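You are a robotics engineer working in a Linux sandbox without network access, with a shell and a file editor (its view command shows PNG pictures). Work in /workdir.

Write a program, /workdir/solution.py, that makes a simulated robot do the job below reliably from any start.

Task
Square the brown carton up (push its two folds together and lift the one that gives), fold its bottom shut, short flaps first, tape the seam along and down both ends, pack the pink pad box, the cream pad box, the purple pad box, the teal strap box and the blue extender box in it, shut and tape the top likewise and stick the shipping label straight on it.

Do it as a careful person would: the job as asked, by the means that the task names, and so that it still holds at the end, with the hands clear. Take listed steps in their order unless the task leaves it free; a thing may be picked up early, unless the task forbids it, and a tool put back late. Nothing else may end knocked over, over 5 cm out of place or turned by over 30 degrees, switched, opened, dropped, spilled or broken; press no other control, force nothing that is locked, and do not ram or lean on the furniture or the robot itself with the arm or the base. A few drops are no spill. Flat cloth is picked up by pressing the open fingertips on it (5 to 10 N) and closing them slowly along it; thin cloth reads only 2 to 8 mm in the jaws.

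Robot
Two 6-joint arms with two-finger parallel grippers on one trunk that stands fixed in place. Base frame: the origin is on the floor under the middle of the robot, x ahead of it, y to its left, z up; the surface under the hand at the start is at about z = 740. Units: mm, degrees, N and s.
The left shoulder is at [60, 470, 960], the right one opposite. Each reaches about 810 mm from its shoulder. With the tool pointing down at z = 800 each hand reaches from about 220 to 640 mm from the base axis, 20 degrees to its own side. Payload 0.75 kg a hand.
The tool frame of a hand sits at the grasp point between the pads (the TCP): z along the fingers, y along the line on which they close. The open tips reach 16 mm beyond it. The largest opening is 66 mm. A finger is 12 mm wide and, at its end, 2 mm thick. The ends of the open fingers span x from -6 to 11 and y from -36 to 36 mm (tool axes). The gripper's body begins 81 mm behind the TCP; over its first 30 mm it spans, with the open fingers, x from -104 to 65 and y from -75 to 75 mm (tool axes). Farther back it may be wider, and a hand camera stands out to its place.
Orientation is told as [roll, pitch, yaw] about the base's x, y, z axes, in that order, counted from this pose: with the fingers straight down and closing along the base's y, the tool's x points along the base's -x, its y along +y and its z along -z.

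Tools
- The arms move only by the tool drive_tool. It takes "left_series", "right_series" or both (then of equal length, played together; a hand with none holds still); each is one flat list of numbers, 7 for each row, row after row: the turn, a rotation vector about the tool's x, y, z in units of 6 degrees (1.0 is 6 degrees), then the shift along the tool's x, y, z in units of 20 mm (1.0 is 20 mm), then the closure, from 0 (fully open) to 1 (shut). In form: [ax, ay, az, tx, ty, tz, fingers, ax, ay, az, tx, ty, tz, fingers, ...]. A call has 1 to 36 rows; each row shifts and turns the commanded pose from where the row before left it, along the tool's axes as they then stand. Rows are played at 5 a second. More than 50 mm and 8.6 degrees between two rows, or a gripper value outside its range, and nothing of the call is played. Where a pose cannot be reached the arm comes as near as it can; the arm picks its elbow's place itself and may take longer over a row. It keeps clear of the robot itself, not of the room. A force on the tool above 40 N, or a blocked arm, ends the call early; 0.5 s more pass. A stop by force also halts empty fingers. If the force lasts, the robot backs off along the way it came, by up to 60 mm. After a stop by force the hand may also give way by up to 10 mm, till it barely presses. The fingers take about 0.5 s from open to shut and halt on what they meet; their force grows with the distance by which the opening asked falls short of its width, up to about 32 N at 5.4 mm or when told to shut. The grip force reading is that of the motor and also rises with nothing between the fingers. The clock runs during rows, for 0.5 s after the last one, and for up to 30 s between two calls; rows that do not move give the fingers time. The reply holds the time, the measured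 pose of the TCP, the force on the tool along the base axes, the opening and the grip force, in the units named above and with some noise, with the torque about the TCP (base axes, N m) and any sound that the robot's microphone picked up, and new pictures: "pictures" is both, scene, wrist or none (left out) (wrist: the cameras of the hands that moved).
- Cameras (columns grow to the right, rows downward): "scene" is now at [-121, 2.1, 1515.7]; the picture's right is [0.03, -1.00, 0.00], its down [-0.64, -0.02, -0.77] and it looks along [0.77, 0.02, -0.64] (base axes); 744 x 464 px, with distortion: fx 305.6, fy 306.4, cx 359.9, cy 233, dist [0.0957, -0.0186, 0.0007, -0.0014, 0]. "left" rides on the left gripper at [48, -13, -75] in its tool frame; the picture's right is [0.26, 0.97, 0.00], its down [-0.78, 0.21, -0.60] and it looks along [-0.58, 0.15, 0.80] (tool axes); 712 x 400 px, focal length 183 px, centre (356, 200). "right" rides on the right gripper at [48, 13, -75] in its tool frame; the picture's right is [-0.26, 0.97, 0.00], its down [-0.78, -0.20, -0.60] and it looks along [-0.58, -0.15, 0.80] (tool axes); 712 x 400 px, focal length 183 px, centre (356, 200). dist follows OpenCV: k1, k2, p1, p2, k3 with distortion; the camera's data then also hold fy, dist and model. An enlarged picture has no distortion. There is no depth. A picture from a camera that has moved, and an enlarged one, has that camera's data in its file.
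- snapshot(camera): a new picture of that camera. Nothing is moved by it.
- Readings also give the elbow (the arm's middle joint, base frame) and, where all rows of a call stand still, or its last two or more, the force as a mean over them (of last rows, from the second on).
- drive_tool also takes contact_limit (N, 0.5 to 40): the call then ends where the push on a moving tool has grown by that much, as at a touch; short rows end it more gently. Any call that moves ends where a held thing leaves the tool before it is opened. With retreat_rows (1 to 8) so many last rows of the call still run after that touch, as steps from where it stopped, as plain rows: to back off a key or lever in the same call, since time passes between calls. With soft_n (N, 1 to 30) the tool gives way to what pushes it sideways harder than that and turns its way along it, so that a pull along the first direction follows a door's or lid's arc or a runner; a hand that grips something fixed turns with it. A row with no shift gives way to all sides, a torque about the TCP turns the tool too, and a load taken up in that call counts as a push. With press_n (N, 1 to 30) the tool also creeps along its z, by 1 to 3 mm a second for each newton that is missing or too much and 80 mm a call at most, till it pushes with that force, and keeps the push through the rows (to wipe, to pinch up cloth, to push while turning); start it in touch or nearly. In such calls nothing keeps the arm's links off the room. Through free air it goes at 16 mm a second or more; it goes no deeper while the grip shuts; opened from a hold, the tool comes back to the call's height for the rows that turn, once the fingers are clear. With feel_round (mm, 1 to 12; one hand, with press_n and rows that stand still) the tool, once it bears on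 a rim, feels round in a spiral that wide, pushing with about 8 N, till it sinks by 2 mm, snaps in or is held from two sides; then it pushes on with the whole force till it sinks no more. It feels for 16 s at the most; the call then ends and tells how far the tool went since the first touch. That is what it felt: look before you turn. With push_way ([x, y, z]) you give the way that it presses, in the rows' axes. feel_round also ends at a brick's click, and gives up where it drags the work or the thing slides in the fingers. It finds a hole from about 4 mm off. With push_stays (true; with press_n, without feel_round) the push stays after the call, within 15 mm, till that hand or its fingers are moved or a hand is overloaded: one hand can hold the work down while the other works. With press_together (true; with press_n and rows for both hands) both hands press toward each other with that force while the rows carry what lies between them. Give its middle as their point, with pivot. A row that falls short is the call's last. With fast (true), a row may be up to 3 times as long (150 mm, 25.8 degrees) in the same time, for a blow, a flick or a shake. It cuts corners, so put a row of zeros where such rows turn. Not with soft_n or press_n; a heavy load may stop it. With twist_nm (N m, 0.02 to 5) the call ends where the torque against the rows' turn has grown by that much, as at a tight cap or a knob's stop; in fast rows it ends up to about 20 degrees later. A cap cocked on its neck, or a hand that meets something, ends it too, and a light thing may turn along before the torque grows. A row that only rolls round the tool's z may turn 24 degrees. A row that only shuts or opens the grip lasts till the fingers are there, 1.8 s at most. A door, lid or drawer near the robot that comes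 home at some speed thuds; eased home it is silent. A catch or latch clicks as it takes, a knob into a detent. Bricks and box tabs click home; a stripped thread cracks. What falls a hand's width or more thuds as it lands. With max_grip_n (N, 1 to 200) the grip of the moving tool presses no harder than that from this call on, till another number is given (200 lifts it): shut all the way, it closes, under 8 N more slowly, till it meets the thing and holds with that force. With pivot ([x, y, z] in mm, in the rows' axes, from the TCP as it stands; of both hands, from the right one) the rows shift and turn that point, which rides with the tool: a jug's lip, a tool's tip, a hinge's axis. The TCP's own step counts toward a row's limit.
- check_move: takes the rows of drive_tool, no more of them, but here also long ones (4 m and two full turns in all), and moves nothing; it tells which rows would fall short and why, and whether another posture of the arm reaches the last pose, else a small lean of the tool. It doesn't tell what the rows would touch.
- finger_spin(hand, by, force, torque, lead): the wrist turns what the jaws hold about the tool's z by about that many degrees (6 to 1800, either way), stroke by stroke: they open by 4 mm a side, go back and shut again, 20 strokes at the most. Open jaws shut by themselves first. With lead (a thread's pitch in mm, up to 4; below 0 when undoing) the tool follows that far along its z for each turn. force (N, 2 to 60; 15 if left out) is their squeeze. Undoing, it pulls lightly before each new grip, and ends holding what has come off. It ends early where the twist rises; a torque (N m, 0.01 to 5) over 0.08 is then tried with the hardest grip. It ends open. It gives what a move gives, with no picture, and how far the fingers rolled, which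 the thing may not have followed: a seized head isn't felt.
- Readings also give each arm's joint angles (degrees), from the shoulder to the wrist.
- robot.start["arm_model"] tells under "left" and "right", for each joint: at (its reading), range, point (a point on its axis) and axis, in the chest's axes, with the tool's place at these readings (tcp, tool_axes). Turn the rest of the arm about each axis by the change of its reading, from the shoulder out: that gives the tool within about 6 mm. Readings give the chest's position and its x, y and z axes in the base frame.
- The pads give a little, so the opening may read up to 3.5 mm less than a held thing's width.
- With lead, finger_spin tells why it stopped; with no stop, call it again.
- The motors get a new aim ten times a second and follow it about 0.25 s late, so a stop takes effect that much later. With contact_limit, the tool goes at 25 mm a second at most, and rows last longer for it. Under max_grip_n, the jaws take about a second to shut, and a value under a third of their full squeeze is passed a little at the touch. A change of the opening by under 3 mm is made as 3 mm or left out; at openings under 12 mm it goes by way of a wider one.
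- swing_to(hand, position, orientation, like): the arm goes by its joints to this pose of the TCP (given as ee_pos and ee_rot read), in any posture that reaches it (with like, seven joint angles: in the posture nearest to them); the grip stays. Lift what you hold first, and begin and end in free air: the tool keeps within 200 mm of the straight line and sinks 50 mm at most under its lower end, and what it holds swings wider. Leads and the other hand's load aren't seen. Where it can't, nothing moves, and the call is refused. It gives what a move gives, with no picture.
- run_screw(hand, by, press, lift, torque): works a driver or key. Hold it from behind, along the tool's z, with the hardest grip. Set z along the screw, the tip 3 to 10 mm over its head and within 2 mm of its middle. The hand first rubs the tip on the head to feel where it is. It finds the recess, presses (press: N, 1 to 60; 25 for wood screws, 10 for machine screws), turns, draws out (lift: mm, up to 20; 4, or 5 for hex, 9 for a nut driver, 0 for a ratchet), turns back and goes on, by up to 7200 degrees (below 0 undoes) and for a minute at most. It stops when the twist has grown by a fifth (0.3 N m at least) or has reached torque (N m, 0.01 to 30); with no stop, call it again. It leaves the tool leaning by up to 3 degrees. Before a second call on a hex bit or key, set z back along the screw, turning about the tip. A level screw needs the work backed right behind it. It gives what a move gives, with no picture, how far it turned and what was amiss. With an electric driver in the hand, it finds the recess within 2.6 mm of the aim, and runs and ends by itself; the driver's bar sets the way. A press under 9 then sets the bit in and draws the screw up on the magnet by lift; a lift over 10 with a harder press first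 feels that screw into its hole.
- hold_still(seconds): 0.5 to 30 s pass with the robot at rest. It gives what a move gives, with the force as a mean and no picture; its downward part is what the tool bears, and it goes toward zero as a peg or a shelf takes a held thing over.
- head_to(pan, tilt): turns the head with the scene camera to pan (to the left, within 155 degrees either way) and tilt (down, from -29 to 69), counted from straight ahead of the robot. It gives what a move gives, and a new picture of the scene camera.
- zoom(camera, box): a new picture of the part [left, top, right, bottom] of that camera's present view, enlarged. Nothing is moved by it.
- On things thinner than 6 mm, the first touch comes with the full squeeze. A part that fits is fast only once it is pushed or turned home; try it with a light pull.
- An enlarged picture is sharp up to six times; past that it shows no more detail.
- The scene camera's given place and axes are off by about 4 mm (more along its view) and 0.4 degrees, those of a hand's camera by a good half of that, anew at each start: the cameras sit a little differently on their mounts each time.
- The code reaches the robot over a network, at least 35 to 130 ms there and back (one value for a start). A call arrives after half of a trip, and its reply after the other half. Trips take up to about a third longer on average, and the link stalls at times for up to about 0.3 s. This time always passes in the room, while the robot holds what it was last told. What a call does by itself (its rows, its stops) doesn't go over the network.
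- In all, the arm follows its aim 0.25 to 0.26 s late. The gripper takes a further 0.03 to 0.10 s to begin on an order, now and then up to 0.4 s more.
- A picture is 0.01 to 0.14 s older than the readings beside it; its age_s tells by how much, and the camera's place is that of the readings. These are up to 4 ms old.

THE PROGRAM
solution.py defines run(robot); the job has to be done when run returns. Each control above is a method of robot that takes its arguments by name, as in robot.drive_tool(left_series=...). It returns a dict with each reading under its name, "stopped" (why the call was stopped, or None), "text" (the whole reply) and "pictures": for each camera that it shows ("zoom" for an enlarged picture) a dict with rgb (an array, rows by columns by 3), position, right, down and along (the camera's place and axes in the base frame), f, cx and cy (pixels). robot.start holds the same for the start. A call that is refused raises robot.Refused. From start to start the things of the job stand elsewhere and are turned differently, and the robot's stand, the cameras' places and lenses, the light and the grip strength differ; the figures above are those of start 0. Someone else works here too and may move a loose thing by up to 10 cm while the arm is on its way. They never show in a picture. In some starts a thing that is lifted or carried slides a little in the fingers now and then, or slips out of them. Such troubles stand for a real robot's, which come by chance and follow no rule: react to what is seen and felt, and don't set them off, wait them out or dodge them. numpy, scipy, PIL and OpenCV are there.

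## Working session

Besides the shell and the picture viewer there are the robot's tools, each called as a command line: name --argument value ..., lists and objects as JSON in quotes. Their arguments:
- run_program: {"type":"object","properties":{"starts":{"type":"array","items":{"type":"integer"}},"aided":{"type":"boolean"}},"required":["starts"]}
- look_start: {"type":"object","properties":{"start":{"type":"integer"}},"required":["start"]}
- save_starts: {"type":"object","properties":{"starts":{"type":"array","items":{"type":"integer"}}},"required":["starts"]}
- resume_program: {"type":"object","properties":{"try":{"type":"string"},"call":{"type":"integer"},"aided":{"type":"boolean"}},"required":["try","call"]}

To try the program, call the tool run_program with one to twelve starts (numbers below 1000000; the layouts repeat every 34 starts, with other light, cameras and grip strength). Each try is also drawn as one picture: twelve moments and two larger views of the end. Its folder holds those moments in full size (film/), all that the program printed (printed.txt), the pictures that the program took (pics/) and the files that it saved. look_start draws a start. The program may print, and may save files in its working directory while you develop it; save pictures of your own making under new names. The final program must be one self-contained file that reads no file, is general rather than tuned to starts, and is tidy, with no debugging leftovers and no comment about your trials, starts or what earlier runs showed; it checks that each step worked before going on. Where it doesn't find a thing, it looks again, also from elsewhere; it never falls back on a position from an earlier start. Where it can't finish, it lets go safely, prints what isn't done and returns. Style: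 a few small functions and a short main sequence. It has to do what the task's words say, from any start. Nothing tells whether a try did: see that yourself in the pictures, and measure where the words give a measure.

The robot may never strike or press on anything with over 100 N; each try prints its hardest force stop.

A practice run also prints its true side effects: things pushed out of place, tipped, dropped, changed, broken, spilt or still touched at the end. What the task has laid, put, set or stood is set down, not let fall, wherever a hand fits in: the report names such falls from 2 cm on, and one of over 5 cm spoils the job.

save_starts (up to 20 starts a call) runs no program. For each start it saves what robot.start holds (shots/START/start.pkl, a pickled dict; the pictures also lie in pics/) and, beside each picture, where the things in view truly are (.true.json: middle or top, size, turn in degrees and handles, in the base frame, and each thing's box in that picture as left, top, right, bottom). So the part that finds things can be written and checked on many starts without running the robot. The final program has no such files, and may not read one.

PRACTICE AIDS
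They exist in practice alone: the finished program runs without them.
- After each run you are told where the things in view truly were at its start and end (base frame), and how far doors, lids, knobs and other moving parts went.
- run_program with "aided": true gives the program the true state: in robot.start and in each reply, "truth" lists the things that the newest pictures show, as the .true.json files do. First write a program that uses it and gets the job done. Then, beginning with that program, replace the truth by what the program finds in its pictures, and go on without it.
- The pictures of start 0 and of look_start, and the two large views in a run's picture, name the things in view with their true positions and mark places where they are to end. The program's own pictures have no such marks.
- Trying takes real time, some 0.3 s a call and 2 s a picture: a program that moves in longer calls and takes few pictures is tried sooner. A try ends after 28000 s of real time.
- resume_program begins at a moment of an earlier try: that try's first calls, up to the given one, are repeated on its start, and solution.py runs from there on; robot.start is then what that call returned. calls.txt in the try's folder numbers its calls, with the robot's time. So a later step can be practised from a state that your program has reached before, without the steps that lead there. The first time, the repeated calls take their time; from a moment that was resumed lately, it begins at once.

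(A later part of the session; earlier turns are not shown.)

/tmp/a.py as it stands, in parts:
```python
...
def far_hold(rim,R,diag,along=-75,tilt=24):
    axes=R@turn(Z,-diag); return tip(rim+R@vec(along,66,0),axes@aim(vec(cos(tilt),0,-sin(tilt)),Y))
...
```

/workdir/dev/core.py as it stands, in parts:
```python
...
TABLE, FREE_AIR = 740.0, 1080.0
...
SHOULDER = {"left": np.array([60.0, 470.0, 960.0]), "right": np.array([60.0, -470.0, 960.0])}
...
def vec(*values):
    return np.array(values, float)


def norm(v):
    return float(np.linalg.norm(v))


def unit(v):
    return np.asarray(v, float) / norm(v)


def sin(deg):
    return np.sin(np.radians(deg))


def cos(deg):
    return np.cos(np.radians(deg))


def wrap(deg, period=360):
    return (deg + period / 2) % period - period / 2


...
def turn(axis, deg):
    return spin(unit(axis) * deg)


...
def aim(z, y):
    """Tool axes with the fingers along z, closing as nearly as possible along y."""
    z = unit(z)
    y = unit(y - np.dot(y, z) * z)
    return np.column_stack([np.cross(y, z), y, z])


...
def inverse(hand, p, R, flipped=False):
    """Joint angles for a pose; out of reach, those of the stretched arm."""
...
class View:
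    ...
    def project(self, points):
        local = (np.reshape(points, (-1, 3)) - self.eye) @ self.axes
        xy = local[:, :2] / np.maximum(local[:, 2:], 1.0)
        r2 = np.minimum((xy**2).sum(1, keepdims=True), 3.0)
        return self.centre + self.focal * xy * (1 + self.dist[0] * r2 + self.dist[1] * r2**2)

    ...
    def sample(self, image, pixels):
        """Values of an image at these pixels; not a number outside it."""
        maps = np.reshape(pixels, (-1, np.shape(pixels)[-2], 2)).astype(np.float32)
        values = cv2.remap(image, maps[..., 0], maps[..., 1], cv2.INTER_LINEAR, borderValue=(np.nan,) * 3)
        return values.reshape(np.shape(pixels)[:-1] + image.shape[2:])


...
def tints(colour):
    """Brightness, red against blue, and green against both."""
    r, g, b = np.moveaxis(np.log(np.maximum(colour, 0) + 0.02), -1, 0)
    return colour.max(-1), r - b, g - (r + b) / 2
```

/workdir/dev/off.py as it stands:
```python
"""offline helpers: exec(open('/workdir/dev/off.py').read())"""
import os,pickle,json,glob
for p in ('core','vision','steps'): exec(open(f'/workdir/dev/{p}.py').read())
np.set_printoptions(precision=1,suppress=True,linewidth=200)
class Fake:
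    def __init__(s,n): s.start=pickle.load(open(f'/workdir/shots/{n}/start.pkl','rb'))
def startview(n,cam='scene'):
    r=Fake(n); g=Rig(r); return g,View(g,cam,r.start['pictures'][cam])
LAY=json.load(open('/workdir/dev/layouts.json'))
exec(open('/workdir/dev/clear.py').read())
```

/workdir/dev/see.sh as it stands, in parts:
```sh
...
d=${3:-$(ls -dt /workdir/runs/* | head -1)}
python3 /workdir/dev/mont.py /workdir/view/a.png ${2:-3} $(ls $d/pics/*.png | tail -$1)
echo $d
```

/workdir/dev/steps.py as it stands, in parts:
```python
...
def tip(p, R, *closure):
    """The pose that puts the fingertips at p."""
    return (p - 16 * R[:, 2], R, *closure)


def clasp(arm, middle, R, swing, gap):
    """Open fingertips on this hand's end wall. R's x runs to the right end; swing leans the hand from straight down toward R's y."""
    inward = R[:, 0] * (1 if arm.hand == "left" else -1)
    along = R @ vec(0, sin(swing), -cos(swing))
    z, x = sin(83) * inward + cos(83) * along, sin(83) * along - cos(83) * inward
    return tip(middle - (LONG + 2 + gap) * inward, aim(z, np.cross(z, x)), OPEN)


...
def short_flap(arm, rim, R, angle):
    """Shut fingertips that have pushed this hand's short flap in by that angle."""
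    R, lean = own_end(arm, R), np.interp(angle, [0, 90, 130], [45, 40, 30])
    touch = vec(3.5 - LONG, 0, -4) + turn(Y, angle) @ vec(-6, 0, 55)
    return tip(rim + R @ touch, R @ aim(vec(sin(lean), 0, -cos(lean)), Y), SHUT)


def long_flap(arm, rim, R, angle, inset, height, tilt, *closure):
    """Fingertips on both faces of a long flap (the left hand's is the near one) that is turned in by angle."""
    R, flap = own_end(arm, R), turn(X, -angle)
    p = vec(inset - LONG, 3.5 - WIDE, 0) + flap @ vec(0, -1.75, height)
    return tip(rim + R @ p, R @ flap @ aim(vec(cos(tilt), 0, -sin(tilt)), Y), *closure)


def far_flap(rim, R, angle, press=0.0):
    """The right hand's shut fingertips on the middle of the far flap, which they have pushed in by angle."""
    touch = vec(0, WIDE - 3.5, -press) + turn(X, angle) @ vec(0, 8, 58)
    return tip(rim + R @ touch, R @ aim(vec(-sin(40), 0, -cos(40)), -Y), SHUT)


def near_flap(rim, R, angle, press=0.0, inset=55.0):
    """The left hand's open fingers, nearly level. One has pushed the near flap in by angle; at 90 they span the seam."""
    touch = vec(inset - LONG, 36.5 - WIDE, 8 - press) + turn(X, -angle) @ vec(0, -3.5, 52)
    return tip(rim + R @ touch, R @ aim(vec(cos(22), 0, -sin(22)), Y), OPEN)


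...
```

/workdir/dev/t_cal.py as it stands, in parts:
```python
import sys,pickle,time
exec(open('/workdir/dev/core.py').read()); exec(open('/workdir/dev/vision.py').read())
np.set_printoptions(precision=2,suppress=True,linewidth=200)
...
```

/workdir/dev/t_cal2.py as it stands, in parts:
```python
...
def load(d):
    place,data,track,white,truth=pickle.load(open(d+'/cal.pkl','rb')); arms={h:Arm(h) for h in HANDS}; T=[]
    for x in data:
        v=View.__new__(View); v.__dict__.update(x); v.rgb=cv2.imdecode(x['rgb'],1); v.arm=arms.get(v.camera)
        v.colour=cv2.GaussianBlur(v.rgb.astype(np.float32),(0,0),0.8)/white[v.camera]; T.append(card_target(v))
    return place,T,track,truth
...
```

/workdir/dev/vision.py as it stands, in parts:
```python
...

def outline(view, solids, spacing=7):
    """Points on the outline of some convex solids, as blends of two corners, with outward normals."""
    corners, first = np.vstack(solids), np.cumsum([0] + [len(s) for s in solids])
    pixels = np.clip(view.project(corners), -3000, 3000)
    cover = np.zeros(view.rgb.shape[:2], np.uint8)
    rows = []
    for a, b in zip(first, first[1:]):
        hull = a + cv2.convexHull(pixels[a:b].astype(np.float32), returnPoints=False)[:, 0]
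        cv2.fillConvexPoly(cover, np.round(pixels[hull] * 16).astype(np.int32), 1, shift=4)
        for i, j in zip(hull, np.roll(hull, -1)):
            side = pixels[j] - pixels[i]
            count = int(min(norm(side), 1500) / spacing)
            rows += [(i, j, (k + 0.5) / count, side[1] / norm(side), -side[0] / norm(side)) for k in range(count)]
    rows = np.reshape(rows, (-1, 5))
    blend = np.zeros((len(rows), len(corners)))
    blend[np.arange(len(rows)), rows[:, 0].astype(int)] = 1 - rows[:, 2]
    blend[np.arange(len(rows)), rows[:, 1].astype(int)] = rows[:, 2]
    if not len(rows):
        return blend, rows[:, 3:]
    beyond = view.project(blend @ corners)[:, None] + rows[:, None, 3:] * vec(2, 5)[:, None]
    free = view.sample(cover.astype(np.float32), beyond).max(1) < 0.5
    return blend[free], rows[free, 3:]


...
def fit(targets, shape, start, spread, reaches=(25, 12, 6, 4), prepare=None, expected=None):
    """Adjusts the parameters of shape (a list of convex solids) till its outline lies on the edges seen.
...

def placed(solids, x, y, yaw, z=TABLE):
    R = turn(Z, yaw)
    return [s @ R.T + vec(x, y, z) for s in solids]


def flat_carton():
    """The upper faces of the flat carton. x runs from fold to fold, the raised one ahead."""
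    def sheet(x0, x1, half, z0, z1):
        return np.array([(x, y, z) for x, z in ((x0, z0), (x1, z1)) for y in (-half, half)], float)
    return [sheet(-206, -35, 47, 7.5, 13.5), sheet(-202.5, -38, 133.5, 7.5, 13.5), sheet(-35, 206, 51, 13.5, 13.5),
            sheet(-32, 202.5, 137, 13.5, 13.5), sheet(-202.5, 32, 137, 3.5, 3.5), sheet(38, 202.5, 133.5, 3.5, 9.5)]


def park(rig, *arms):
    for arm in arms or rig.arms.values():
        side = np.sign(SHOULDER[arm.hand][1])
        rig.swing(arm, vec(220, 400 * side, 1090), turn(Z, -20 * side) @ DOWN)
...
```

```bash
cd /workdir && cat >> /tmp/a.py <<'EOF'
print()
for (x,y,yaw) in ((380,-140,-65),(350,-260,-75),(380,-180,-75)):
    rim=vec(x,y,929);R=turn(Z,yaw); print(x,y,yaw)
    for a in (L,Rt):
        ps=[('c0',clasp(a,rim-50*Z,R,0,0)),('c90',clasp(a,rim-50*Z,R,90,20))]+[(f's{t}',short_flap(a,rim,R,t)) for t in (-25,45,110)]+[(f'l{p}',long_flap(a,rim,R,*p)) for p in ((0,40,110,45),(0,40,0,45),(50,40,0,45))]+([(f'n{t}',near_flap(rim,R,t)) for t in (0,90)]+[('h',far_hold(rim,R,35))] if a is L else [(f'f{t}',far_flap(rim,R,t)) for t in (-20,30,90)])
        for n,p in ps: print('  ',a.hand[0],f'{n:22s}',inverse(a.hand,*p[:2]).round(),round(norm(p[0]-200*p[1][:,2]-SHOULDER[a.hand])))
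EOF
python3 /tmp/a.py | tail -72; python3 - <<'EOF'
import json
L=json.load(open('/workdir/dev/layouts.json')); G=json.load(open('/workdir/dev/guns.json'))
print(L[0] if isinstance(L,list) else L['0'], G[0] if isinstance(G,list) else G['0'])
EOF
```

```text
929 -78 380 -60:  -8 gun      | -100:  -8 gun      | -140:  -8 gun      | -180:  10 hold     | -220:  -8 hold     | -260:  -8 flapl    | -300:  -8 flapl   
929 -78 420 -60:  -8 gun      | -100:  -8 gun      | -140:  -8 gun      | -180:  -8 hold     | -220:  -8 flapl    | -260:  -8 flapl    | -300:  -8 flapl   

380 -140 -65
   l c0                     [ -60.   34.  120. -174.   57.  177.] 354
   l c90                    [-64.  37. 123. 174.  71. -88.] 338
   l s-25                   [-60.  10. 103.  -9.  22.  12.] 422
   l s45                    [-61.  23.  84.  -5.  31.   8.] 488
   l s110                   [-61.  33.  75.  -3.  37.   6.] 515
   l l(0, 40, 110, 45)      [-72.  20.  76.   8.  40. -11.] 511
   l l(0, 40, 0, 45)        [-72.  25.  89.  13.  21. -17.] 471
   l l(50, 40, 0, 45)       [-57.  30.  92. -86.  40.  50.] 461
   l n0                     [ -68.   20.  100.  160.    9. -161.] 434
   l n90                    [ -61.   25.  102. -165.   16.  167.] 425
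   l h                      [-40.  38.  80. -80.  54. 108.] 502
   r c0                     [   3.   46.   90.   69.  100. -140.] 467
   r c90                    [ -1.  48.  94.  75. 102. 126.] 456
   r s-25                   [   7.   21.   86.   42.   89. -115.] 480
   r s45                    [  16.   18.   91.   42.   82. -109.] 466
   r s110                   [  21.   20.   96.   37.   71. -108.] 449
   r l(0, 40, 110, 45)      [ 17.  35.  51.  45.  99. -93.] 570
   r l(0, 40, 0, 45)        [  17.   38.   67.   45.   85. -106.] 535
   r l(50, 40, 0, 45)       [  15.   22.  106.   82.   53. -178.] 411
   r f-20                   [ 28.  41.  49.  40.  88. -88.] 573
   r f30                    [ 28.  29.  70.  40.  81. -93.] 528
   r f90                    [  28.   24.   87.   42.   72. -102.] 479
350 -260 -75
   l c0                     [ -63.   44.   95. -163.   43.  169.] 453
   l c90                    [ -66.   46.  100. -178.   56.  -91.] 433
   l s-25                   [-64.  28.  75. -14.  33.  20.] 515
   l s45                    [-66.  46.  44.  -9.  48.  13.] 581
   l s110                   [-66.  66.  12.  -5.  67.   9.] 611
   l l(0, 40, 110, 45)      [-75.  43.  37.  -0.  55.   1.] 591
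   l l(0, 40, 0, 45)        [-75.  43.  57.  -1.  34.   1.] 557
   l l(50, 40, 0, 45)       [-62.  50.  55. -67.  48.  27.] 562
   l n0                     [-71.  37.  71. -45.   5.  46.] 524
   l n90                    [ -65.   42.   72. -100.    9.  103.] 523
   l h                      [-49.  73.  12. -61.  66.  73.] 610
   r c0                     [ -17.   38.  109.   59.  101. -152.] 400
   r c90                    [-22.  42. 110.  63. 104. 115.] 394
   r s-25                   [ -12.    8.  106.   39.   90. -126.] 411
   r s45                    [  -2.    4.  112.   41.   82. -119.] 388
   r s110                   [   4.    6.  118.   37.   69. -118.] 364
   r l(0, 40, 110, 45)      [   1.   15.   82.   43.   94. -106.] 493
   r l(0, 40, 0, 45)        [   1.   22.   95.   44.   81. -119.] 452
   r l(50, 40, 0, 45)       [ -5.  11. 125.  82.  59. 171.] 330
   r f-20                   [  14.   20.   85.   41.   80. -101.] 484
   r f30                    [  13.   10.   98.   41.   77. -103.] 440
   r f90                    [  13.    8.  112.   43.   69. -111.] 389
380 -180 -75
   l c0                     [ -54.   39.  109. -154.   53.  166.] 400
   l c90                    [ -57.   40.  114. -168.   65.  -95.] 378
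   l s-25                   [-56.  18.  92. -28.  30.  38.] 463
   l s45                    [-59.  31.  70. -18.  39.  26.] 527
   l s110                   [-60.  42.  59. -12.  46.  21.] 554
   l l(0, 40, 110, 45)      [-68.  24.  69.  -7.  42.  10.] 531
   l l(0, 40, 0, 45)        [-68.  29.  82. -11.  24.  15.] 493
   l l(50, 40, 0, 45)       [-55.  38.  77. -75.  51.  43.] 509
   l n0                     [ -64.   25.   92. -114.   11.  118.] 463
   l n90                    [ -57.   32.   90. -119.   19.  127.] 468
   l h                      [-41.  55.  48. -69.  66.  94.] 575
   r c0                     [  -5.   40.  105.   69.   96. -147.] 413
   r c90                    [ -9.  42. 108.  75.  98. 118.] 401
   r s-25                   [  -0.   12.  101.   43.   84. -116.] 431
   r s45                    [  10.   10.  103.   44.   76. -110.] 420
   r s110                   [  16.   13.  107.   39.   65. -108.] 405
   r l(0, 40, 110, 45)      [ 10.  23.  71.  45.  91. -96.] 526
   r l(0, 40, 0, 45)        [  10.   28.   84.   46.   78. -109.] 488
   r l(50, 40, 0, 45)       [  9.  15. 118.  89.  50. 176.] 362
   r f-20                   [ 22.  30.  68.  40.  79. -90.] 533
   r f30                    [ 22.  20.  84.  41.  75. -93.] 489
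   r f90                    [  23.   17.   98.   44.   66. -101.] 439
{'C': [389.7821641979125, -128.66774899500393], 'yaw': -111.0, 'T': {'pink pad box': {'name': 'pink pad box', 'centre': [533.0, 262.0, 767.0], 'size': [105.0, 52.0, 38.0], 'yaw': -9.0, 'tilt': 0, 'foot_top_z': [748.0, 786.0], 'box': [337, 168, 382, 222]}, 'cream pad box': {'name': 'cream pad box', 'centre': [391.0, 290.0, 767.0], 'size': [105.0, 52.0, 38.0], 'yaw': -14.0, 'tilt': 0, 'foot_top_z': [748.0, 786.0], 'box': [368, 95, 434, 170]}, 'purple pad box': {'name': 'purple pad box', 'centre': [560.0, 169.0, 767.0], 'size': [105.0, 52.0, 38.0], 'yaw': -11.0, 'tilt': 0, 'foot_top_z': [748.0, 786.0], 'box': [292, 168, 334, 223]}, 'teal strap box': {'name': 'teal strap box', 'centre': [440.0, 193.0, 764.0], 'size': [75.0, 45.0, 32.0], 'yaw': -8.0, 'tilt': 0, 'foot_top_z': [748.0, 780.0], 'box': [317, 118, 356, 171]}, 'blue extender box': {'name': 'blue extender box', 'centre': [330.0, 214.0, 764.0], 'size': [75.0, 45.0, 32.0], 'yaw': -15.0, 'tilt': 0, 'foot_top_z': [748.0, 780.0], 'box': [341, 39, 397, 114]}, 'shipping label': {'name': 'shipping label', 'centre': [717.0, -228.0, 815.0], 'size': [76.0, 114.0, 0.0], 'yaw': -115.0, 'tilt': 0, 'foot_top_z': [814.0, 816.0]}, 'goods board': {'name': 'goods board', 'centre': [456.0, 233.0, 744.0], 'size': [170.0, 350.0, 8.0], 'yaw': -101.0, 'tilt': 0, 'foot_top_z': [740.0, 748.0], 'box': [288, 17, 453, 227]}}} [509.5467487597838, -435.199329345091, -10.750189334220806]
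```

```bash
cd /workdir && cat > /tmp/a.py <<'EOF'
exec(open('/workdir/dev/off.py').read())
G=json.load(open('/workdir/dev/guns.json'))
def reach(h,p): return round(norm(p[0]-200*p[1][:,2]-SHOULDER[h]))
for n,l in enumerate(LAY if isinstance(LAY,list) else [LAY[str(i)] for i in range(34)]):
    C=vec(*l['C'],740); R=turn(Z,l['yaw']); u,v=R[:,0],R[:,1]
    left=lambda t,sh,dv=0: tip(C+(sh-214)*u+dv*v,aim(-cos(t)*Z+sin(t)*u,v))
    right=tip(C+216*u-20*v,aim(-cos(8)*Z-sin(8)*u,-v))
    b=l['T']['goods board']; B=np.array(b['centre']); BR=turn(Z,b['yaw']); cs=np.array([R.T@(B+BR@vec(85,s*175,0)-C) for s in (-1,1)])
    edge=np.interp([-137,137],cs[:,1],cs[:,0])+206
    gx=G[n] if isinstance(G,list) else G[str(n)]; gg=R.T@(vec(gx[0],gx[1],740)-C)
    lab=l['T'].get('shipping label',{}).get('centre',[0,0,0])
    print(n,np.round(l['C']),l['yaw'],'L',reach('left',left(22,0)),reach('left',left(35,0)),reach('left',left(50,85)),reach('left',left(48,40)),'R',reach('right',right),'board gap',(-edge).round(),'gun',(gg[:2]-vec(206,0)).round(),round(gx[2]-l['yaw']-90),'label',(R.T@(np.array(lab)-C))[:2].round())
EOF
python3 /tmp/a.py
```

```text
0 [ 390. -129.] -111.0 L 543 534 549 538 R 253 board gap [ 57. 102.] gun [ 37. 222.] 10 label [-25. 341.]
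1 [410. -60.] -87.0 L 409 386 417 393 R 380 board gap [75. 52.] gun [88. 33.] 0 label [213. 258.]
2 [ 384. -237.] -100.0 L 561 537 567 542 R 261 board gap [ 54. 102.] gun [145.  86.] 13 label [ 96. 218.]
3 [ 484. -170.] -83.0 L 521 491 527 497 R 438 board gap [77. 44.] gun [115.  30.] 1 label [187. 176.]
4 [ 460. -153.] -79.0 L 480 447 486 454 R 433 board gap [153. 244.] gun [ 79. -53.] 12 label [180. 197.]
5 [ 446. -153.] -77.0 L 464 429 471 436 R 428 board gap [146. 219.] gun [117.  -8.] 12 label [194. 234.]
6 [ 420. -150.] -90.0 L 485 459 492 466 R 348 board gap [ 97. 101.] gun [91. 61.] 9 label [125. 234.]
7 [ 431. -233.] -81.0 L 525 489 531 496 R 390 board gap [46. 81.] gun [108.  -1.] -12 label [125. 213.]
8 [454. -61.] -109.0 L 552 549 557 552 R 348 board gap [ 81. 170.] gun [ 49. 171.] 36 label [ 38. 232.]
9 [450. -58.] -94.0 L 473 458 480 463 R 391 board gap [38. 57.] gun [146. 134.] 16 label [148. 246.]
10 [ 470. -250.] -90.0 L 591 562 596 568 R 391 board gap [89. 89.] gun [84. 65.] 9 label [125. 234.]
11 [489. -73.] -86.0 L 479 457 486 463 R 452 board gap [73. 53.] gun [141.   7.] 28 label [143. 181.]
12 [ 422. -158.] -81.0 L 462 429 469 436 R 387 board gap [24. 58.] gun [127.  21.] -7 label [158. 241.]
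13 [ 442. -172.] -93.0 L 528 504 534 510 R 353 board gap [102. 136.] gun [76. 48.] -4 label [ 88. 249.]
14 [416. -77.] -76.0 L 387 354 395 362 R 424 board gap [94. 40.] gun [ 94. -27.] 13 label [216. 231.]
15 [ 449. -295.] -94.0 L 625 596 630 602 R 359 board gap [269. 269.] gun [73. 63.] 10 label [ 73. 264.]
16 [380. -12.] -81.0 L 334 309 344 317 R 400 board gap [150. 235.] gun [167.  13.] -7 label [172. 202.]
17 [ 424. -128.] -77.0 L 430 396 438 403 R 411 board gap [60. 72.] gun [ 67. -21.] -5 label [180. 239.]Traceback (most recent call last):
  File "/tmp/a.py", line 8, in <module>
    b=l['T']['goods board']; B=np.array(b['centre']); BR=turn(Z,b['yaw']); cs=np.array([R.T@(B+BR@vec(85,s*175,0)-C) for s in (-1,1)])
      ~~~~~~^^^^^^^^^^^^^^^
KeyError: 'goods board'
```

```bash
cd /workdir && sed -i "s/b=l\['T'\]\['goods board'\]/b=l['T'].get('goods board',{'centre':[0,0,0],'yaw':0})/" /tmp/a.py && python3 /tmp/a.py | tail -16
```

```text
18 [ 378. -143.] -102.0 L 500 482 506 487 R 264 board gap [44. 44.] gun [ 91. 155.] 23 label [107. 316.]
19 [490. -96.] -90.0 L 509 489 515 494 R 430 board gap [232. 232.] gun [120.  50.] 14 label [138. 239.]
20 [ 499. -138.] -77.0 L 492 459 498 466 R 482 board gap [68. 35.] gun [140. -76.] -13 label [187. 180.]
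21 [ 448. -266.] -81.0 L 561 525 567 532 R 409 board gap [157. 242.] gun [ 52. -14.] 10 label [125. 237.]
22 [ 475. -116.] -76.0 L 457 424 464 431 R 469 board gap [97. 29.] gun [ 84. -60.] -9 label [229. 193.]
23 [ 442. -130.] -110.0 L 581 573 586 577 R 302 board gap [-42. -42.] gun [ 35. 175.] 23 label [ 29. 314.]
24 [405. -81.] -87.0 L 418 393 425 400 R 366 board gap [232. 304.] gun [81. 27.] 3 label [115. 234.]
25 [ 418. -109.] -81.0 L 425 394 432 401 R 394 board gap [68. 29.] gun [ 55. -16.] 1 label [225. 269.]
26 [ 432. -239.] -84.0 L 539 505 545 511 R 379 board gap [242. 242.] gun [70. 62.] 1 label [112. 229.]
27 [ 455. -215.] -100.0 L 596 576 601 581 R 333 board gap [26. 55.] gun [124. 159.] 7 label [109. 253.]
28 [420. -50.] -90.0 L 425 406 432 412 R 382 board gap [89. 89.] gun [87. 41.] 10 label [125. 234.]
29 [ 478. -169.] -87.0 L 530 503 536 509 R 414 board gap [94. 85.] gun [93. -1.] -3 label [117. 200.]
30 [ 402. -172.] -95.0 L 507 483 513 489 R 305 board gap [ 99. 138.] gun [84. 96.] 12 label [100. 322.]
31 [434. -98.] -83.0 L 436 408 444 415 R 404 board gap [55. 22.] gun [67. 33.] -9 label [237. 234.]
32 [ 398. -236.] -114.0 L 633 621 638 625 R 220 board gap [43. 43.] gun [ 31. 210.] 31 label [ 12. 334.]
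33 [ 470. -200.] -90.0 L 556 529 562 535 R 391 board gap [245. 172.] gun [76. 58.] 10 label [125. 234.]
```

```bash
cd /workdir
cat > /tmp/a.py <<'EOF'
exec(open('/workdir/dev/off.py').read())
S={}
for n in range(34):
    g,v=startview(n); T={t['name']:t for t in json.load(open(glob.glob(f'/workdir/shots/{n}/pics/*scene*.true.json')[0]))['things']}
    for name,t in T.items():
        if not(name.endswith('box') or name in('goods board','shipping label')): continue
        c=np.array(t['centre']); s=np.array(t['size']); R=turn(Z,t['yaw'])
        gx,gy=np.meshgrid(np.linspace(-.35,.35,9),np.linspace(-.3,.3,7))
        if name=='goods board':
            if s[0]<s[1]: s=s[[1,0,2]]; R=R@turn(Z,90)
        P=c+np.c_[gx.ravel()*s[0],gy.ravel()*s[1],np.full(gx.size,s[2]/2)]@R.T
        col=v.sample(v.colour,v.project(P)[None])[0]; l,w,gr=tints(col); ok=l>0.3
        if ok.mean()>0.8: S.setdefault(name,[]).append([n,np.median(l[ok]),np.median(w[ok]),np.median(gr[ok])])
np.set_printoptions(precision=2)
for k,a in S.items():
    a=np.array(a); print(k,len(a),'min',a.min(0)[1:],'med',np.median(a,0)[1:],'max',a.max(0)[1:])
print([ (n,l['T']['goods board']['size'],l['T']['goods board']['yaw']) for n,l in enumerate(LAY) if 'goods board' in l['T']][:8])
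print([round(startview(n)[1].focal[0]) for n in range(34)])
print(json.load(open(glob.glob(f'/workdir/shots/4/pics/*scene*.true.json')[0])))
EOF
python3 /tmp/a.py | cut -c1-1500
```

```text
pink pad box 34 min [ 1.05  0.12 -0.18] med [ 1.3   0.16 -0.17] max [ 1.41  0.17 -0.14]
cream pad box 34 min [ 1.16 -0.02 -0.  ] med [1.38 0.1  0.02] max [1.48 0.12 0.05]
purple pad box 31 min [ 0.96 -0.17 -0.25] med [ 1.17 -0.15 -0.23] max [ 1.29 -0.13 -0.17]
teal strap box 34 min [ 0.99 -0.49  0.15] med [ 1.13 -0.43  0.17] max [ 1.23 -0.34  0.2 ]
blue extender box 32 min [ 0.96 -0.66 -0.05] med [ 1.2  -0.54 -0.04] max [ 1.33 -0.47 -0.03]
goods board 30 min [ 0.75 -0.17  0.01] med [ 0.89 -0.12  0.03] max [1.1  0.12 0.07]
shipping label 11 min [ 0.41 -0.09 -0.02] med [ 0.64 -0.05 -0.01] max [ 1.48 -0.01 -0.01]Traceback (most recent call last):
  File "/tmp/a.py", line 17, in <module>
    print([ (n,l['T']['goods board']['size'],l['T']['goods board']['yaw']) for n,l in enumerate(LAY) if 'goods board' in l['T']][:8])
                                                                                                                         ~^^^^^
TypeError: string indices must be integers, not 'str'
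```

```bash
cd /workdir && cat > /tmp/a.py <<'EOF'
exec(open('/workdir/dev/off.py').read())
rows=[]
for n in (4,5,8,14):
    g,v=startview(n); l,w,gr=tints(v.colour)
    f=lambda a,lo,hi: np.repeat(np.clip((a-lo)/(hi-lo)*255,0,255).astype(np.uint8)[...,None],3,2)
    rows.append(cv2.resize(np.hstack([v.rgb[:,:,::-1],f(w,-.7,.7),f(gr,-.25,.25)]),None,fx=.75,fy=.75)[40:300])
cv2.imwrite('/workdir/view/a.png',np.vstack(rows))
print([round(startview(n)[1].focal[0]) for n in range(34)])
EOF
python3 /tmp/a.py; ls runs/004_start0/pics/*zoom.png
```

```text
[306, 265, 302, 265, 331, 375, 330, 348, 302, 370, 292, 310, 282, 363, 364, 333, 286, 353, 292, 363, 348, 354, 336, 334, 346, 274, 345, 329, 303, 263, 287, 298, 289, 281]
runs/004_start0/pics/004_zoom.png
runs/004_start0/pics/005_zoom.png
runs/004_start0/pics/006_zoom.png
runs/004_start0/pics/007_zoom.png
runs/004_start0/pics/008_zoom.png
runs/004_start0/pics/009_zoom.png
```

View /workdir/view/a.png

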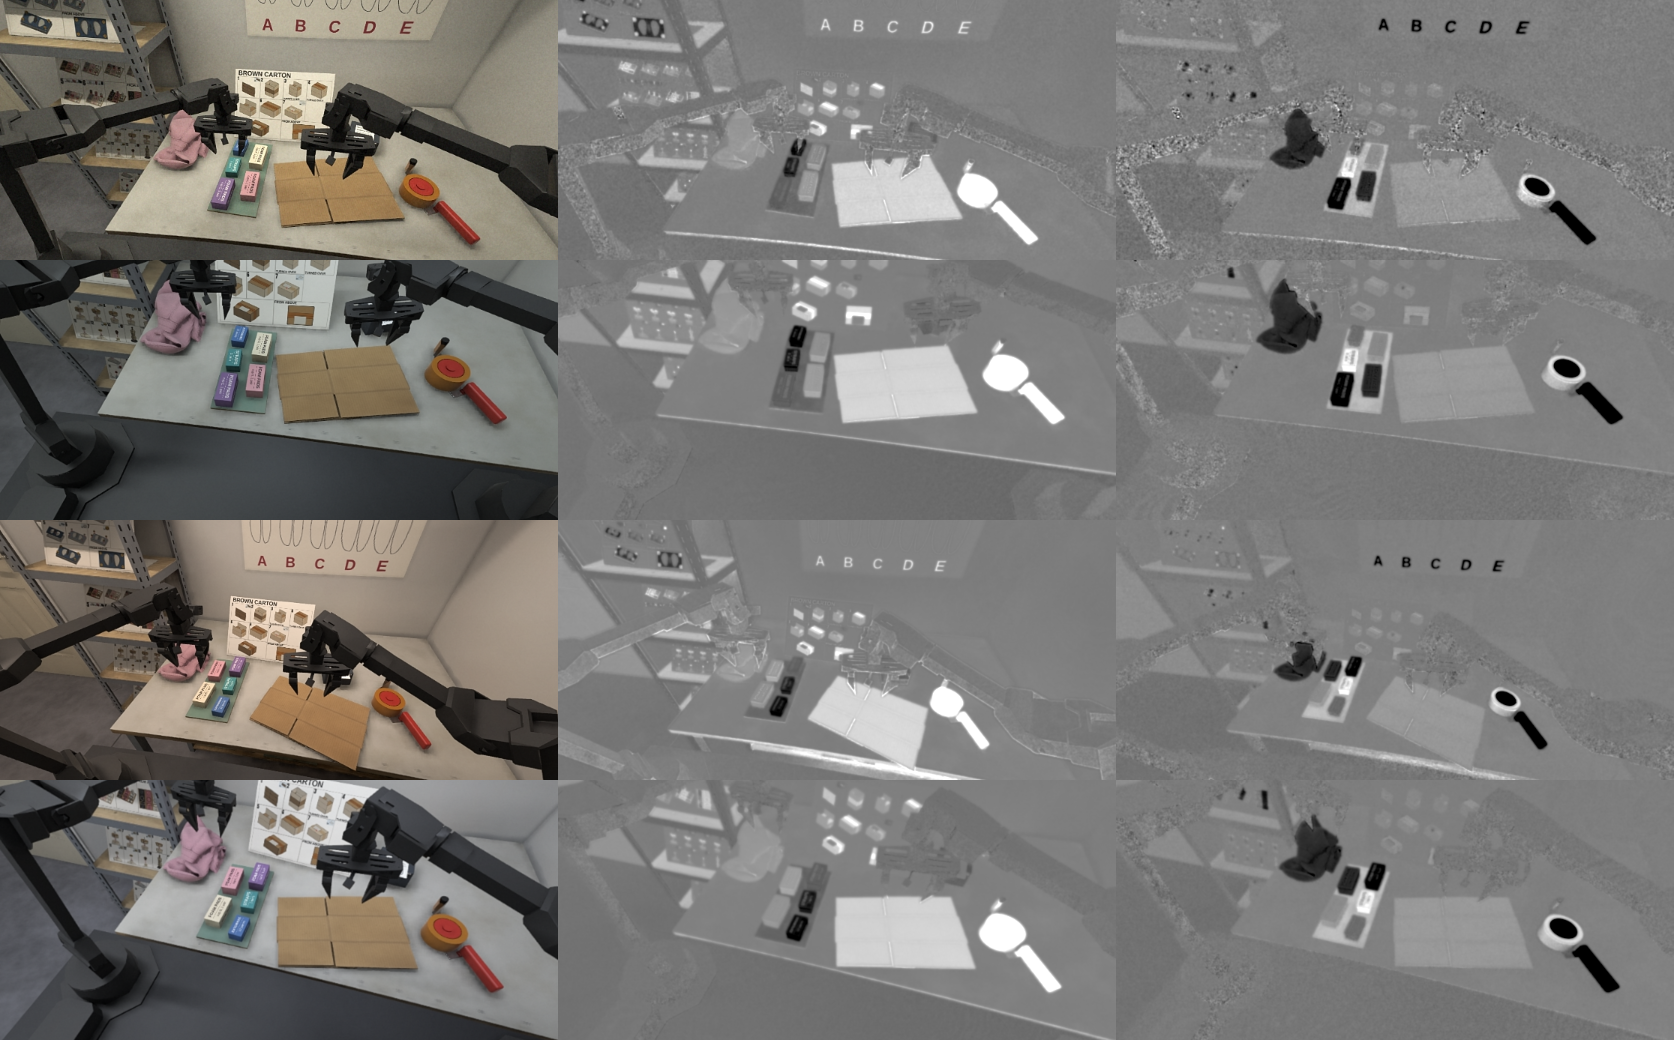

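```bash
cd /workdir && cat > /tmp/a.py <<'EOF'
exec(open('/workdir/dev/off.py').read())
S={}; tiles=[]
def cub(s): return np.array([(x,y,z) for x in(-1,1) for y in(-1,1) for z in(-1,1)])*np.array(s)/2
for n in range(34):
    g,v=startview(n); T={t['name']:t for t in json.load(open(glob.glob(f'/workdir/shots/{n}/pics/*scene*.true.json')[0]))['things']}
    l,w,gr=tints(v.colour); used=np.zeros(l.shape,np.uint8)
    for name,t in sorted(T.items(),key=lambda k:k[0]=='goods board'):
        if not(name.endswith('box') or name in('goods board',)): continue
        c=np.array(t['centre']); s=np.array(t['size']); R=turn(Z,t['yaw'])
        m=np.zeros(l.shape,np.uint8); px=v.project(c+cub(s)@R.T); cv2.fillConvexPoly(m,cv2.convexHull(px.astype(np.int32)),1)
        e=cv2.erode(m,np.ones((7,7)))>0
        if name=='goods board': e&=cv2.dilate(used,np.ones((7,7)))==0
        used|=m; e&=l>0.3
        if e.sum()>30: S.setdefault(name,[]).append([n,*np.percentile(l[e],[15,50,85]),*np.percentile(w[e],[15,50,85]),*np.percentile(gr[e],[15,50,85])])
        if name[0]=='c':
            x,y=px.mean(0).astype(int); tiles.append(cv2.putText(cv2.resize(v.rgb[y-35:y+35,x-35:x+35,::-1],(170,170)),str(n),(2,14),0,.5,(0,0,255)))
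np.set_printoptions(precision=2)
for k,a in S.items():
    a=np.array(a); print(k,len(a),'\n  min',a.min(0)[1:],'\n  med',np.median(a,0)[1:],'\n  max',a.max(0)[1:])
print(np.array(S['cream pad box'])[:,[0,2,4,5,6,8]][np.argsort(np.array(S['cream pad box'])[:,5])[:8]])
tiles+= [tiles[0]*0]*(36-len(tiles)); cv2.imwrite('/workdir/view/a.png',np.vstack([np.hstack(tiles[i:i+9]) for i in range(0,36,9)]))
EOF
python3 /tmp/a.py
```

```text
pink pad box 34 
  min [ 0.48  0.79  1.26  0.09  0.12  0.14 -0.19 -0.18 -0.17] 
  med [ 0.7   1.26  1.38  0.15  0.16  0.22 -0.18 -0.17 -0.16] 
  max [ 1.15  1.37  1.49  0.17  0.18  0.26 -0.16 -0.15 -0.08]
cream pad box 34 
  min [ 0.57  1.19  1.31 -0.03 -0.02  0.03 -0.    0.    0.03] 
  med [0.81 1.33 1.46 0.09 0.1  0.13 0.02 0.02 0.04] 
  max [1.16 1.44 1.64 0.11 0.12 0.2  0.04 0.05 0.07]
purple pad box 34 
  min [ 0.32  0.44  0.63 -0.19 -0.18 -0.14 -0.29 -0.26 -0.2 ] 
  med [ 0.49  1.12  1.27 -0.18 -0.16 -0.13 -0.27 -0.24 -0.17] 
  max [ 1.03  1.22  1.41 -0.15 -0.11 -0.07 -0.17 -0.13 -0.02]
teal strap box 34 
  min [ 0.36  0.77  1.09 -0.61 -0.53 -0.41  0.11  0.16  0.19] 
  med [ 0.58  1.09  1.25 -0.56 -0.47 -0.33  0.12  0.19  0.25] 
  max [ 0.99  1.18  1.36 -0.46 -0.36 -0.25  0.16  0.22  0.29]
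blue extender box 34 
  min [ 0.34  0.59  1.08 -0.76 -0.68 -0.52 -0.06 -0.05 -0.04] 
  med [ 0.58  1.14  1.29 -0.69 -0.6  -0.44 -0.04 -0.04 -0.02] 
  max [ 1.1   1.27  1.42 -0.62 -0.53 -0.31 -0.03 -0.03  0.05]
goods board 30 
  min [ 0.58  0.74  0.79 -0.15 -0.15 -0.13  0.06  0.1   0.11] 
  med [ 0.76  0.86  0.91 -0.14 -0.13 -0.1   0.1   0.12  0.12] 
  max [ 0.87  0.98  1.02 -0.12 -0.11 -0.    0.12  0.13  0.13]
[[16.    1.36 -0.03 -0.02  0.03  0.02]
 [19.    1.24 -0.01  0.01  0.14  0.  ]
 [31.    1.4   0.01  0.03  0.12  0.05]
 [13.    1.29  0.02  0.04  0.08  0.03]
 [15.    1.32  0.04  0.05  0.15  0.01]
 [ 4.    1.44  0.05  0.07  0.12  0.03]
 [20.    1.39  0.06  0.07  0.11  0.02]
 [ 9.    1.25  0.06  0.08  0.13  0.02]]
```

View /workdir/view/a.png

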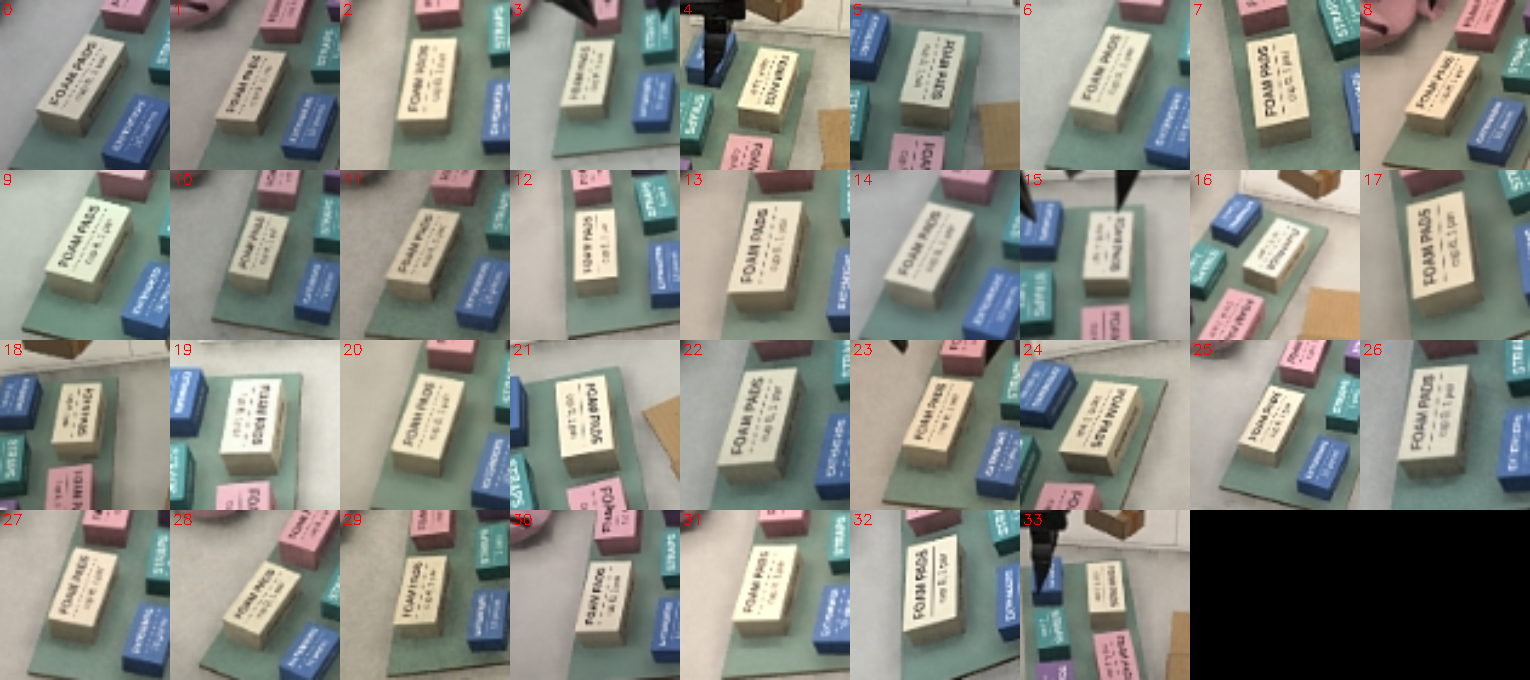

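```bash
cd /workdir && cp -r dev dev_old && python3 - <<'EOF'
s=open('/workdir/dev/vision.py').read()
head='''

TINTS = {"grey": (0, 0), "card": (0.55, 0.06), "tape": (1.3, 0.15), "red": (1.1, -0.5), "board": (-0.13, 0.12),
         "pink": (0.18, -0.17), "cream": (0.13, 0.03), "purple": (-0.16, -0.24), "teal": (-0.47, 0.19), "blue": (-0.6, -0.04)}


class Target:
    """How a kind of thing stands out in a picture: where it is, where it may be hidden, and a signal for its edges."""

    def __init__(self, view, kind):
        self.view = view
        light, warm, green = tints(view.colour)
        names = np.array(list(TINTS))[np.argmin([(warm - w)**2 + 3 * (green - g)**2 for w, g in TINTS.values()], axis=0)]
        hidden, pale = light < 0.2, np.isin(names, ("grey", "cream"))
        if kind == "white":
            mask, signal, hidden = pale & (light > 0.7), view.colour[..., 2], hidden & False
        else:
            mask = np.isin(names, (kind, "tape") if kind == "card" else kind)
            signal = np.mean(view.colour, -1) * (np.dstack([warm, green]) @ (unit(TINTS[kind] * vec(1, 3))))
            if kind == "cream":
                glare = pale & (cv2.blur(view.rgb, (3, 3)).max(-1) > 249)
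                mask, signal = mask | glare, np.where(glare, 0.15, signal)
        self.layers = np.dstack([mask & ~hidden, hidden, signal]).astype(np.float32)


def search(target, solids, guess, radius, turns):
    """The place within radius of the guess, at one of these turns, whose outline best covers the thing. With a score up to 1."""
    view, level = target.view, TABLE + np.vstack(solids)[:, 2].mean()
    size = np.linalg.norm(np.vstack(solids), axis=1).max() * 1.3 + 30
    cell = max(2.5, size / 45, radius / 90)
    half, small = int((radius + size) / cell), int(size / cell)
    grid = np.stack(np.meshgrid(*[np.arange(-half, half + 1) * cell] * 2), -1)
    points = np.dstack([grid + guess[:2], np.full(grid.shape[:2], level)])
    mask, hidden, _ = np.moveaxis(view.sample(target.layers, view.project(points).reshape(grid.shape)), -1, 0)
    seen = np.nan_to_num(2 * mask + hidden - 1)
    best = -1.0, guess
    for yaw in guess[2] + np.array(turns):
        cover = np.zeros((2 * small + 1,) * 2, np.float32)
        for solid in placed(solids, *guess[:2], yaw):
            shadow = view.eye[:2] + (solid - view.eye)[:, :2] * (level - view.eye[2]) / (solid[:, 2:] - view.eye[2])
            cv2.fillConvexPoly(cover, cv2.convexHull(np.round((shadow - guess[:2]) / cell + small).astype(np.int32)), 1)
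        ring = cv2.dilate(cover, np.ones((7, 7), np.uint8)) - cover
        score = cv2.filter2D(seen, -1, cover / cover.sum() - ring / max(ring.sum(), 1)) / 2 - (np.linalg.norm(grid, axis=-1) > radius)
        at = np.unravel_index(score.argmax(), score.shape)
        if score[at] > best[0]:
            best = score[at], vec(*(guess[:2] + grid[at]), yaw)
    return best[1], best[0]


'''
a=s.index('def outline(')
s=head+s[a:]
s=s.replace('''def placed(solids, x, y, yaw, z=TABLE):
    R = turn(Z, yaw)
    return [s @ R.T + vec(x, y, z) for s in solids]

''','''def placed(solids, x, y, yaw, z=TABLE):
    return moved(solids, vec(x, y, z), turn(Z, yaw))


def moved(solids, p, R):
    return [solid @ R.T + p for solid in solids]


def block(xs, ys, zs):
    return np.array([(x, y, z) for x in xs for y in ys for z in zs], float)


def cuboid(length, width, height, foot=0.0):
    return [block((-length / 2, length / 2), (-width / 2, width / 2), (foot, foot + height))]

''')
open('/workdir/dev/vision.py','w').write(s)
EOF
cat > /tmp/a.py <<'EOF'
exec(open('/workdir/dev/off.py').read())
import time
SZ={'pink':(105,52,38),'cream':(105,52,38),'purple':(105,52,38),'teal':(75,45,32),'blue':(75,45,32)}
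for n in range(34):
    g,v=startview(n); T={t['name'].split()[0]:t for t in json.load(open(glob.glob(f'/workdir/shots/{n}/pics/*scene*.true.json')[0]))['things']}
    out=[]; t0=time.time()
    for k,s in SZ.items():
        t=Target(v,k); S=cuboid(*s,8)
        p,sc=search(t,S,vec(440,150,0),330,range(-90,90,15)); p,sc=search(t,S,p,15,range(-10,11,5))
        q,m=fit([t],lambda x:placed(S,*x),p,[10,10,8],(4,3,2))
        e=q[:2]-T[k]['centre'][:2]; out.append(f"{k[:2]} {sc:.2f} {m[0]:.1f} {e[0]:3.0f} {e[1]:3.0f} {wrap(q[2]-T[k]['yaw'],180):3.0f}")
    print(n,' | '.join(out),round(time.time()-t0,1))
EOF
python3 /tmp/a.py
```

```text
0 pi 0.84 0.9   4   4  -0 | cr 0.88 1.0   3   5  -1 | pu 0.85 1.0   5   5   2 | te 0.83 0.8   8   6   3 | bl 0.91 1.0   3   6  -0 1.0
1 pi 0.82 1.0  -8   3   1 | cr 0.86 1.0  -7   3   1 | pu 0.84 0.8  -8   4   3 | te 0.81 0.5  -7   4   5 | bl 0.89 0.8  -7   4   0 1.0
2 pi 0.78 1.0  -0  -3   2 | cr 0.87 1.0  -1  -4  -2 | pu 0.66 0.8   2  -5   1 | te 0.78 0.6   3  -3  -2 | bl 0.88 0.8   1  -4  -0 0.9
3 pi 0.62 0.6  16  11   0 | cr 0.82 1.0  11  12  -0 | pu 0.40 0.2  13   9   1 | te 0.74 0.5  13  12  -2 | bl 0.90 0.6  11  10  -1 0.8
4 pi 0.85 1.0  -5  -1   0 | cr 0.73 1.0  -7  -1   3 | pu 0.87 1.0  -4  -2   2 | te 0.77 0.7  -8  -0   1 | bl 0.63 0.5  -3   1   1 0.9
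5 pi 0.89 1.0   8   7   0 | cr 0.86 1.0  11   7  -0 | pu 0.89 1.0   7   8   1 | te 0.81 0.8   9   8   2 | bl 0.88 0.8  14   9   1 0.8
6 pi 0.86 1.0  11  -3   1 | cr 0.89 1.0  10  -2  -0 | pu 0.86 1.0  13  -4   1 | te 0.82 1.0  15  -1   0 | bl 0.90 1.0  12  -2   2 0.8
7 pi 0.87 1.0  -3  -3  -0 | cr 0.81 1.0  -3  -1   1 | pu 0.88 1.0  -4  -3  -1 | te 0.85 0.9  -1  -2  -3 | bl 0.89 1.0  -3  -3  -1 0.8
8 pi 0.84 1.0 -10  -0   1 | cr 0.80 1.0  -8   2   1 | pu 0.84 0.9 -10   1   3 | te 0.83 0.5  -8   1  -2 | bl 0.89 0.8  -5   2  -1 0.8
9 pi 0.87 1.0   9  -1   1 | cr 0.67 0.8   8  -1  -0 | pu 0.85 1.0  10   0   2 | te 0.86 1.0  11   1   2 | bl 0.90 1.0   9   0   2 0.7
10 pi 0.81 1.0  10   0   1 | cr 0.86 1.0   9   0   1 | pu 0.87 1.0  10   1   1 | te 0.78 0.5  12   1  -5 | bl 0.90 0.7  10   1  -0 0.6
11 pi 0.87 1.0   4   3   2 | cr 0.89 1.0   2   4  -0 | pu 0.84 1.0   4   3   1 | te 0.81 0.7   6   5   2 | bl 0.90 0.8   3   1  -1 0.6
12 pi 0.85 1.0  11   6   0 | cr 0.81 1.0   4   3   2 | pu 0.86 0.8  12   4  -0 | te 0.80 0.5  12   4   3 | bl 0.89 0.7   7   3  -1 0.6
13 pi 0.86 1.0   2  -2   0 | cr 0.34 0.6  -0  -2  -0 | pu 0.88 1.0   1  -3   1 | te 0.83 1.0   4  -1   1 | bl 0.90 1.0   2  -2   0 0.6
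14 pi 0.88 1.0  -1   6   1 | cr 0.89 1.0  -1   5  -0 | pu 0.84 1.0  -0   6   2 | te 0.80 1.0   2   6   2 | bl 0.90 1.0  -1   5   2 0.6
15 pi 0.83 1.0   4  -3  -1 | cr 0.30 0.3 -11 419 -50 | pu 0.88 1.0   7  -2   1 | te 0.81 0.8   2  -4   0 | bl 0.79 0.8   6  -3   3 0.6
16 pi 0.84 1.0  -1   1   0 | cr 0.33 0.5   0  -0  -1 | pu 0.87 1.0  -1   1   0 | te 0.79 0.5   2   1   1 | bl 0.85 0.5   1   2   3 0.6
17 pi 0.90 1.0   5   4   0 | cr 0.89 1.0   2   3   0 | pu 0.89 1.0   5   3   0 | te 0.79 1.0   8   4   0 | bl 0.90 1.0   2   1   1 0.6
18 pi 0.89 1.0   9  12   0 | cr 0.87 1.0  13  12   1 | pu 0.87 1.0   9  13   0 | te 0.77 0.8  13  12   2 | bl 0.89 0.7  15  14   1 0.6
19 pi 0.85 1.0  -1   0   0 | cr 0.42 0.8   0   1   0 | pu 0.89 1.0  -2  -0   0 | te 0.81 0.8  -3   2   3 | bl 0.84 0.9  -2   1  -1 0.6
20 pi 0.83 1.0   2  -2   0 | cr 0.64 0.9   1  -2  -1 | pu 0.83 0.9   3  -2   0 | te 0.83 0.8   3  -2  -0 | bl 0.88 0.9   4  -0  -1 0.6
21 pi 0.89 1.0   2   9   0 | cr 0.89 1.0   4   9  -0 | pu 0.86 1.0   1  10   1 | te 0.81 0.8  -0  11   1 | bl 0.77 0.8   7  11   2 0.6
22 pi 0.87 1.0   2   6   1 | cr 0.89 1.0   2   5   0 | pu 0.86 1.0   3   6   1 | te 0.80 1.0   5   6   2 | bl 0.90 1.0   3   5   0 0.6
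23 pi 0.76 0.9   4  -1   1 | cr 0.80 1.0   6   1   0 | pu 0.81 0.9   5  -1   2 | te 0.83 0.8  10   2   0 | bl 0.89 1.0   6   0   2 0.6
24 pi 0.88 1.0  -3   5  -0 | cr 0.88 1.0  -1   5   1 | pu 0.89 1.0  -3   6  -0 | te 0.75 0.7  -4   6   0 | bl 0.87 1.0  -1   6  -1 0.6
25 pi 0.83 0.9   3   9   1 | cr 0.83 0.9   1   9   1 | pu 0.83 0.9   2   9   1 | te 0.80 0.5   4   9  -3 | bl 0.88 0.5   2   8   3 0.6
26 pi 0.84 1.0  10   9   0 | cr 0.91 1.0   7  10  -0 | pu 0.83 1.0  10   8   1 | te 0.78 0.8  11  10  -1 | bl 0.88 1.0   7   9   0 0.6
27 pi 0.78 0.9   3   4   2 | cr 0.83 0.9   1   4  -0 | pu 0.64 0.7   2   3   0 | te 0.82 0.8   7   4   0 | bl 0.89 0.8   2   4   3 0.6
28 pi 0.85 1.0 -11 -15   1 | cr 0.83 1.0  -9 -14   0 | pu 0.83 1.0 -11 -13   2 | te 0.80 0.8  -9 -11   2 | bl 0.87 0.8  -8 -12  -1 0.6
29 pi 0.83 1.0   2   7   2 | cr 0.83 1.0   1   7   2 | pu 0.84 0.8   1   6   3 | te 0.79 0.5   5   7   3 | bl 0.90 0.7   2   5   0 0.6
30 pi 0.78 0.9 -14 -14   2 | cr 0.84 1.0 -11 -15   0 | pu 0.70 0.8 -12 -11   2 | te 0.78 0.6  -9 -10  -0 | bl 0.90 0.8  -7 -13   1 0.6
31 pi 0.83 1.0   8   1   1 | cr 0.59 1.0   6  -1   1 | pu 0.82 1.0   8   1   2 | te 0.77 0.7  10   3  -4 | bl 0.87 0.8  10  -0   1 0.6
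32 pi 0.86 1.0  11   3   2 | cr 0.90 1.0  10   1   1 | pu 0.81 0.9  12   3   1 | te 0.79 0.7  15   3   0 | bl 0.89 0.8  11   1  -0 0.6
33 pi 0.83 1.0   6   2  -0 | cr 0.85 0.8   5   2  -0 | pu 0.88 0.9   6   1  -0 | te 0.77 0.5   6   1   7 | bl 0.71 0.2   9   5  -0 0.6
```

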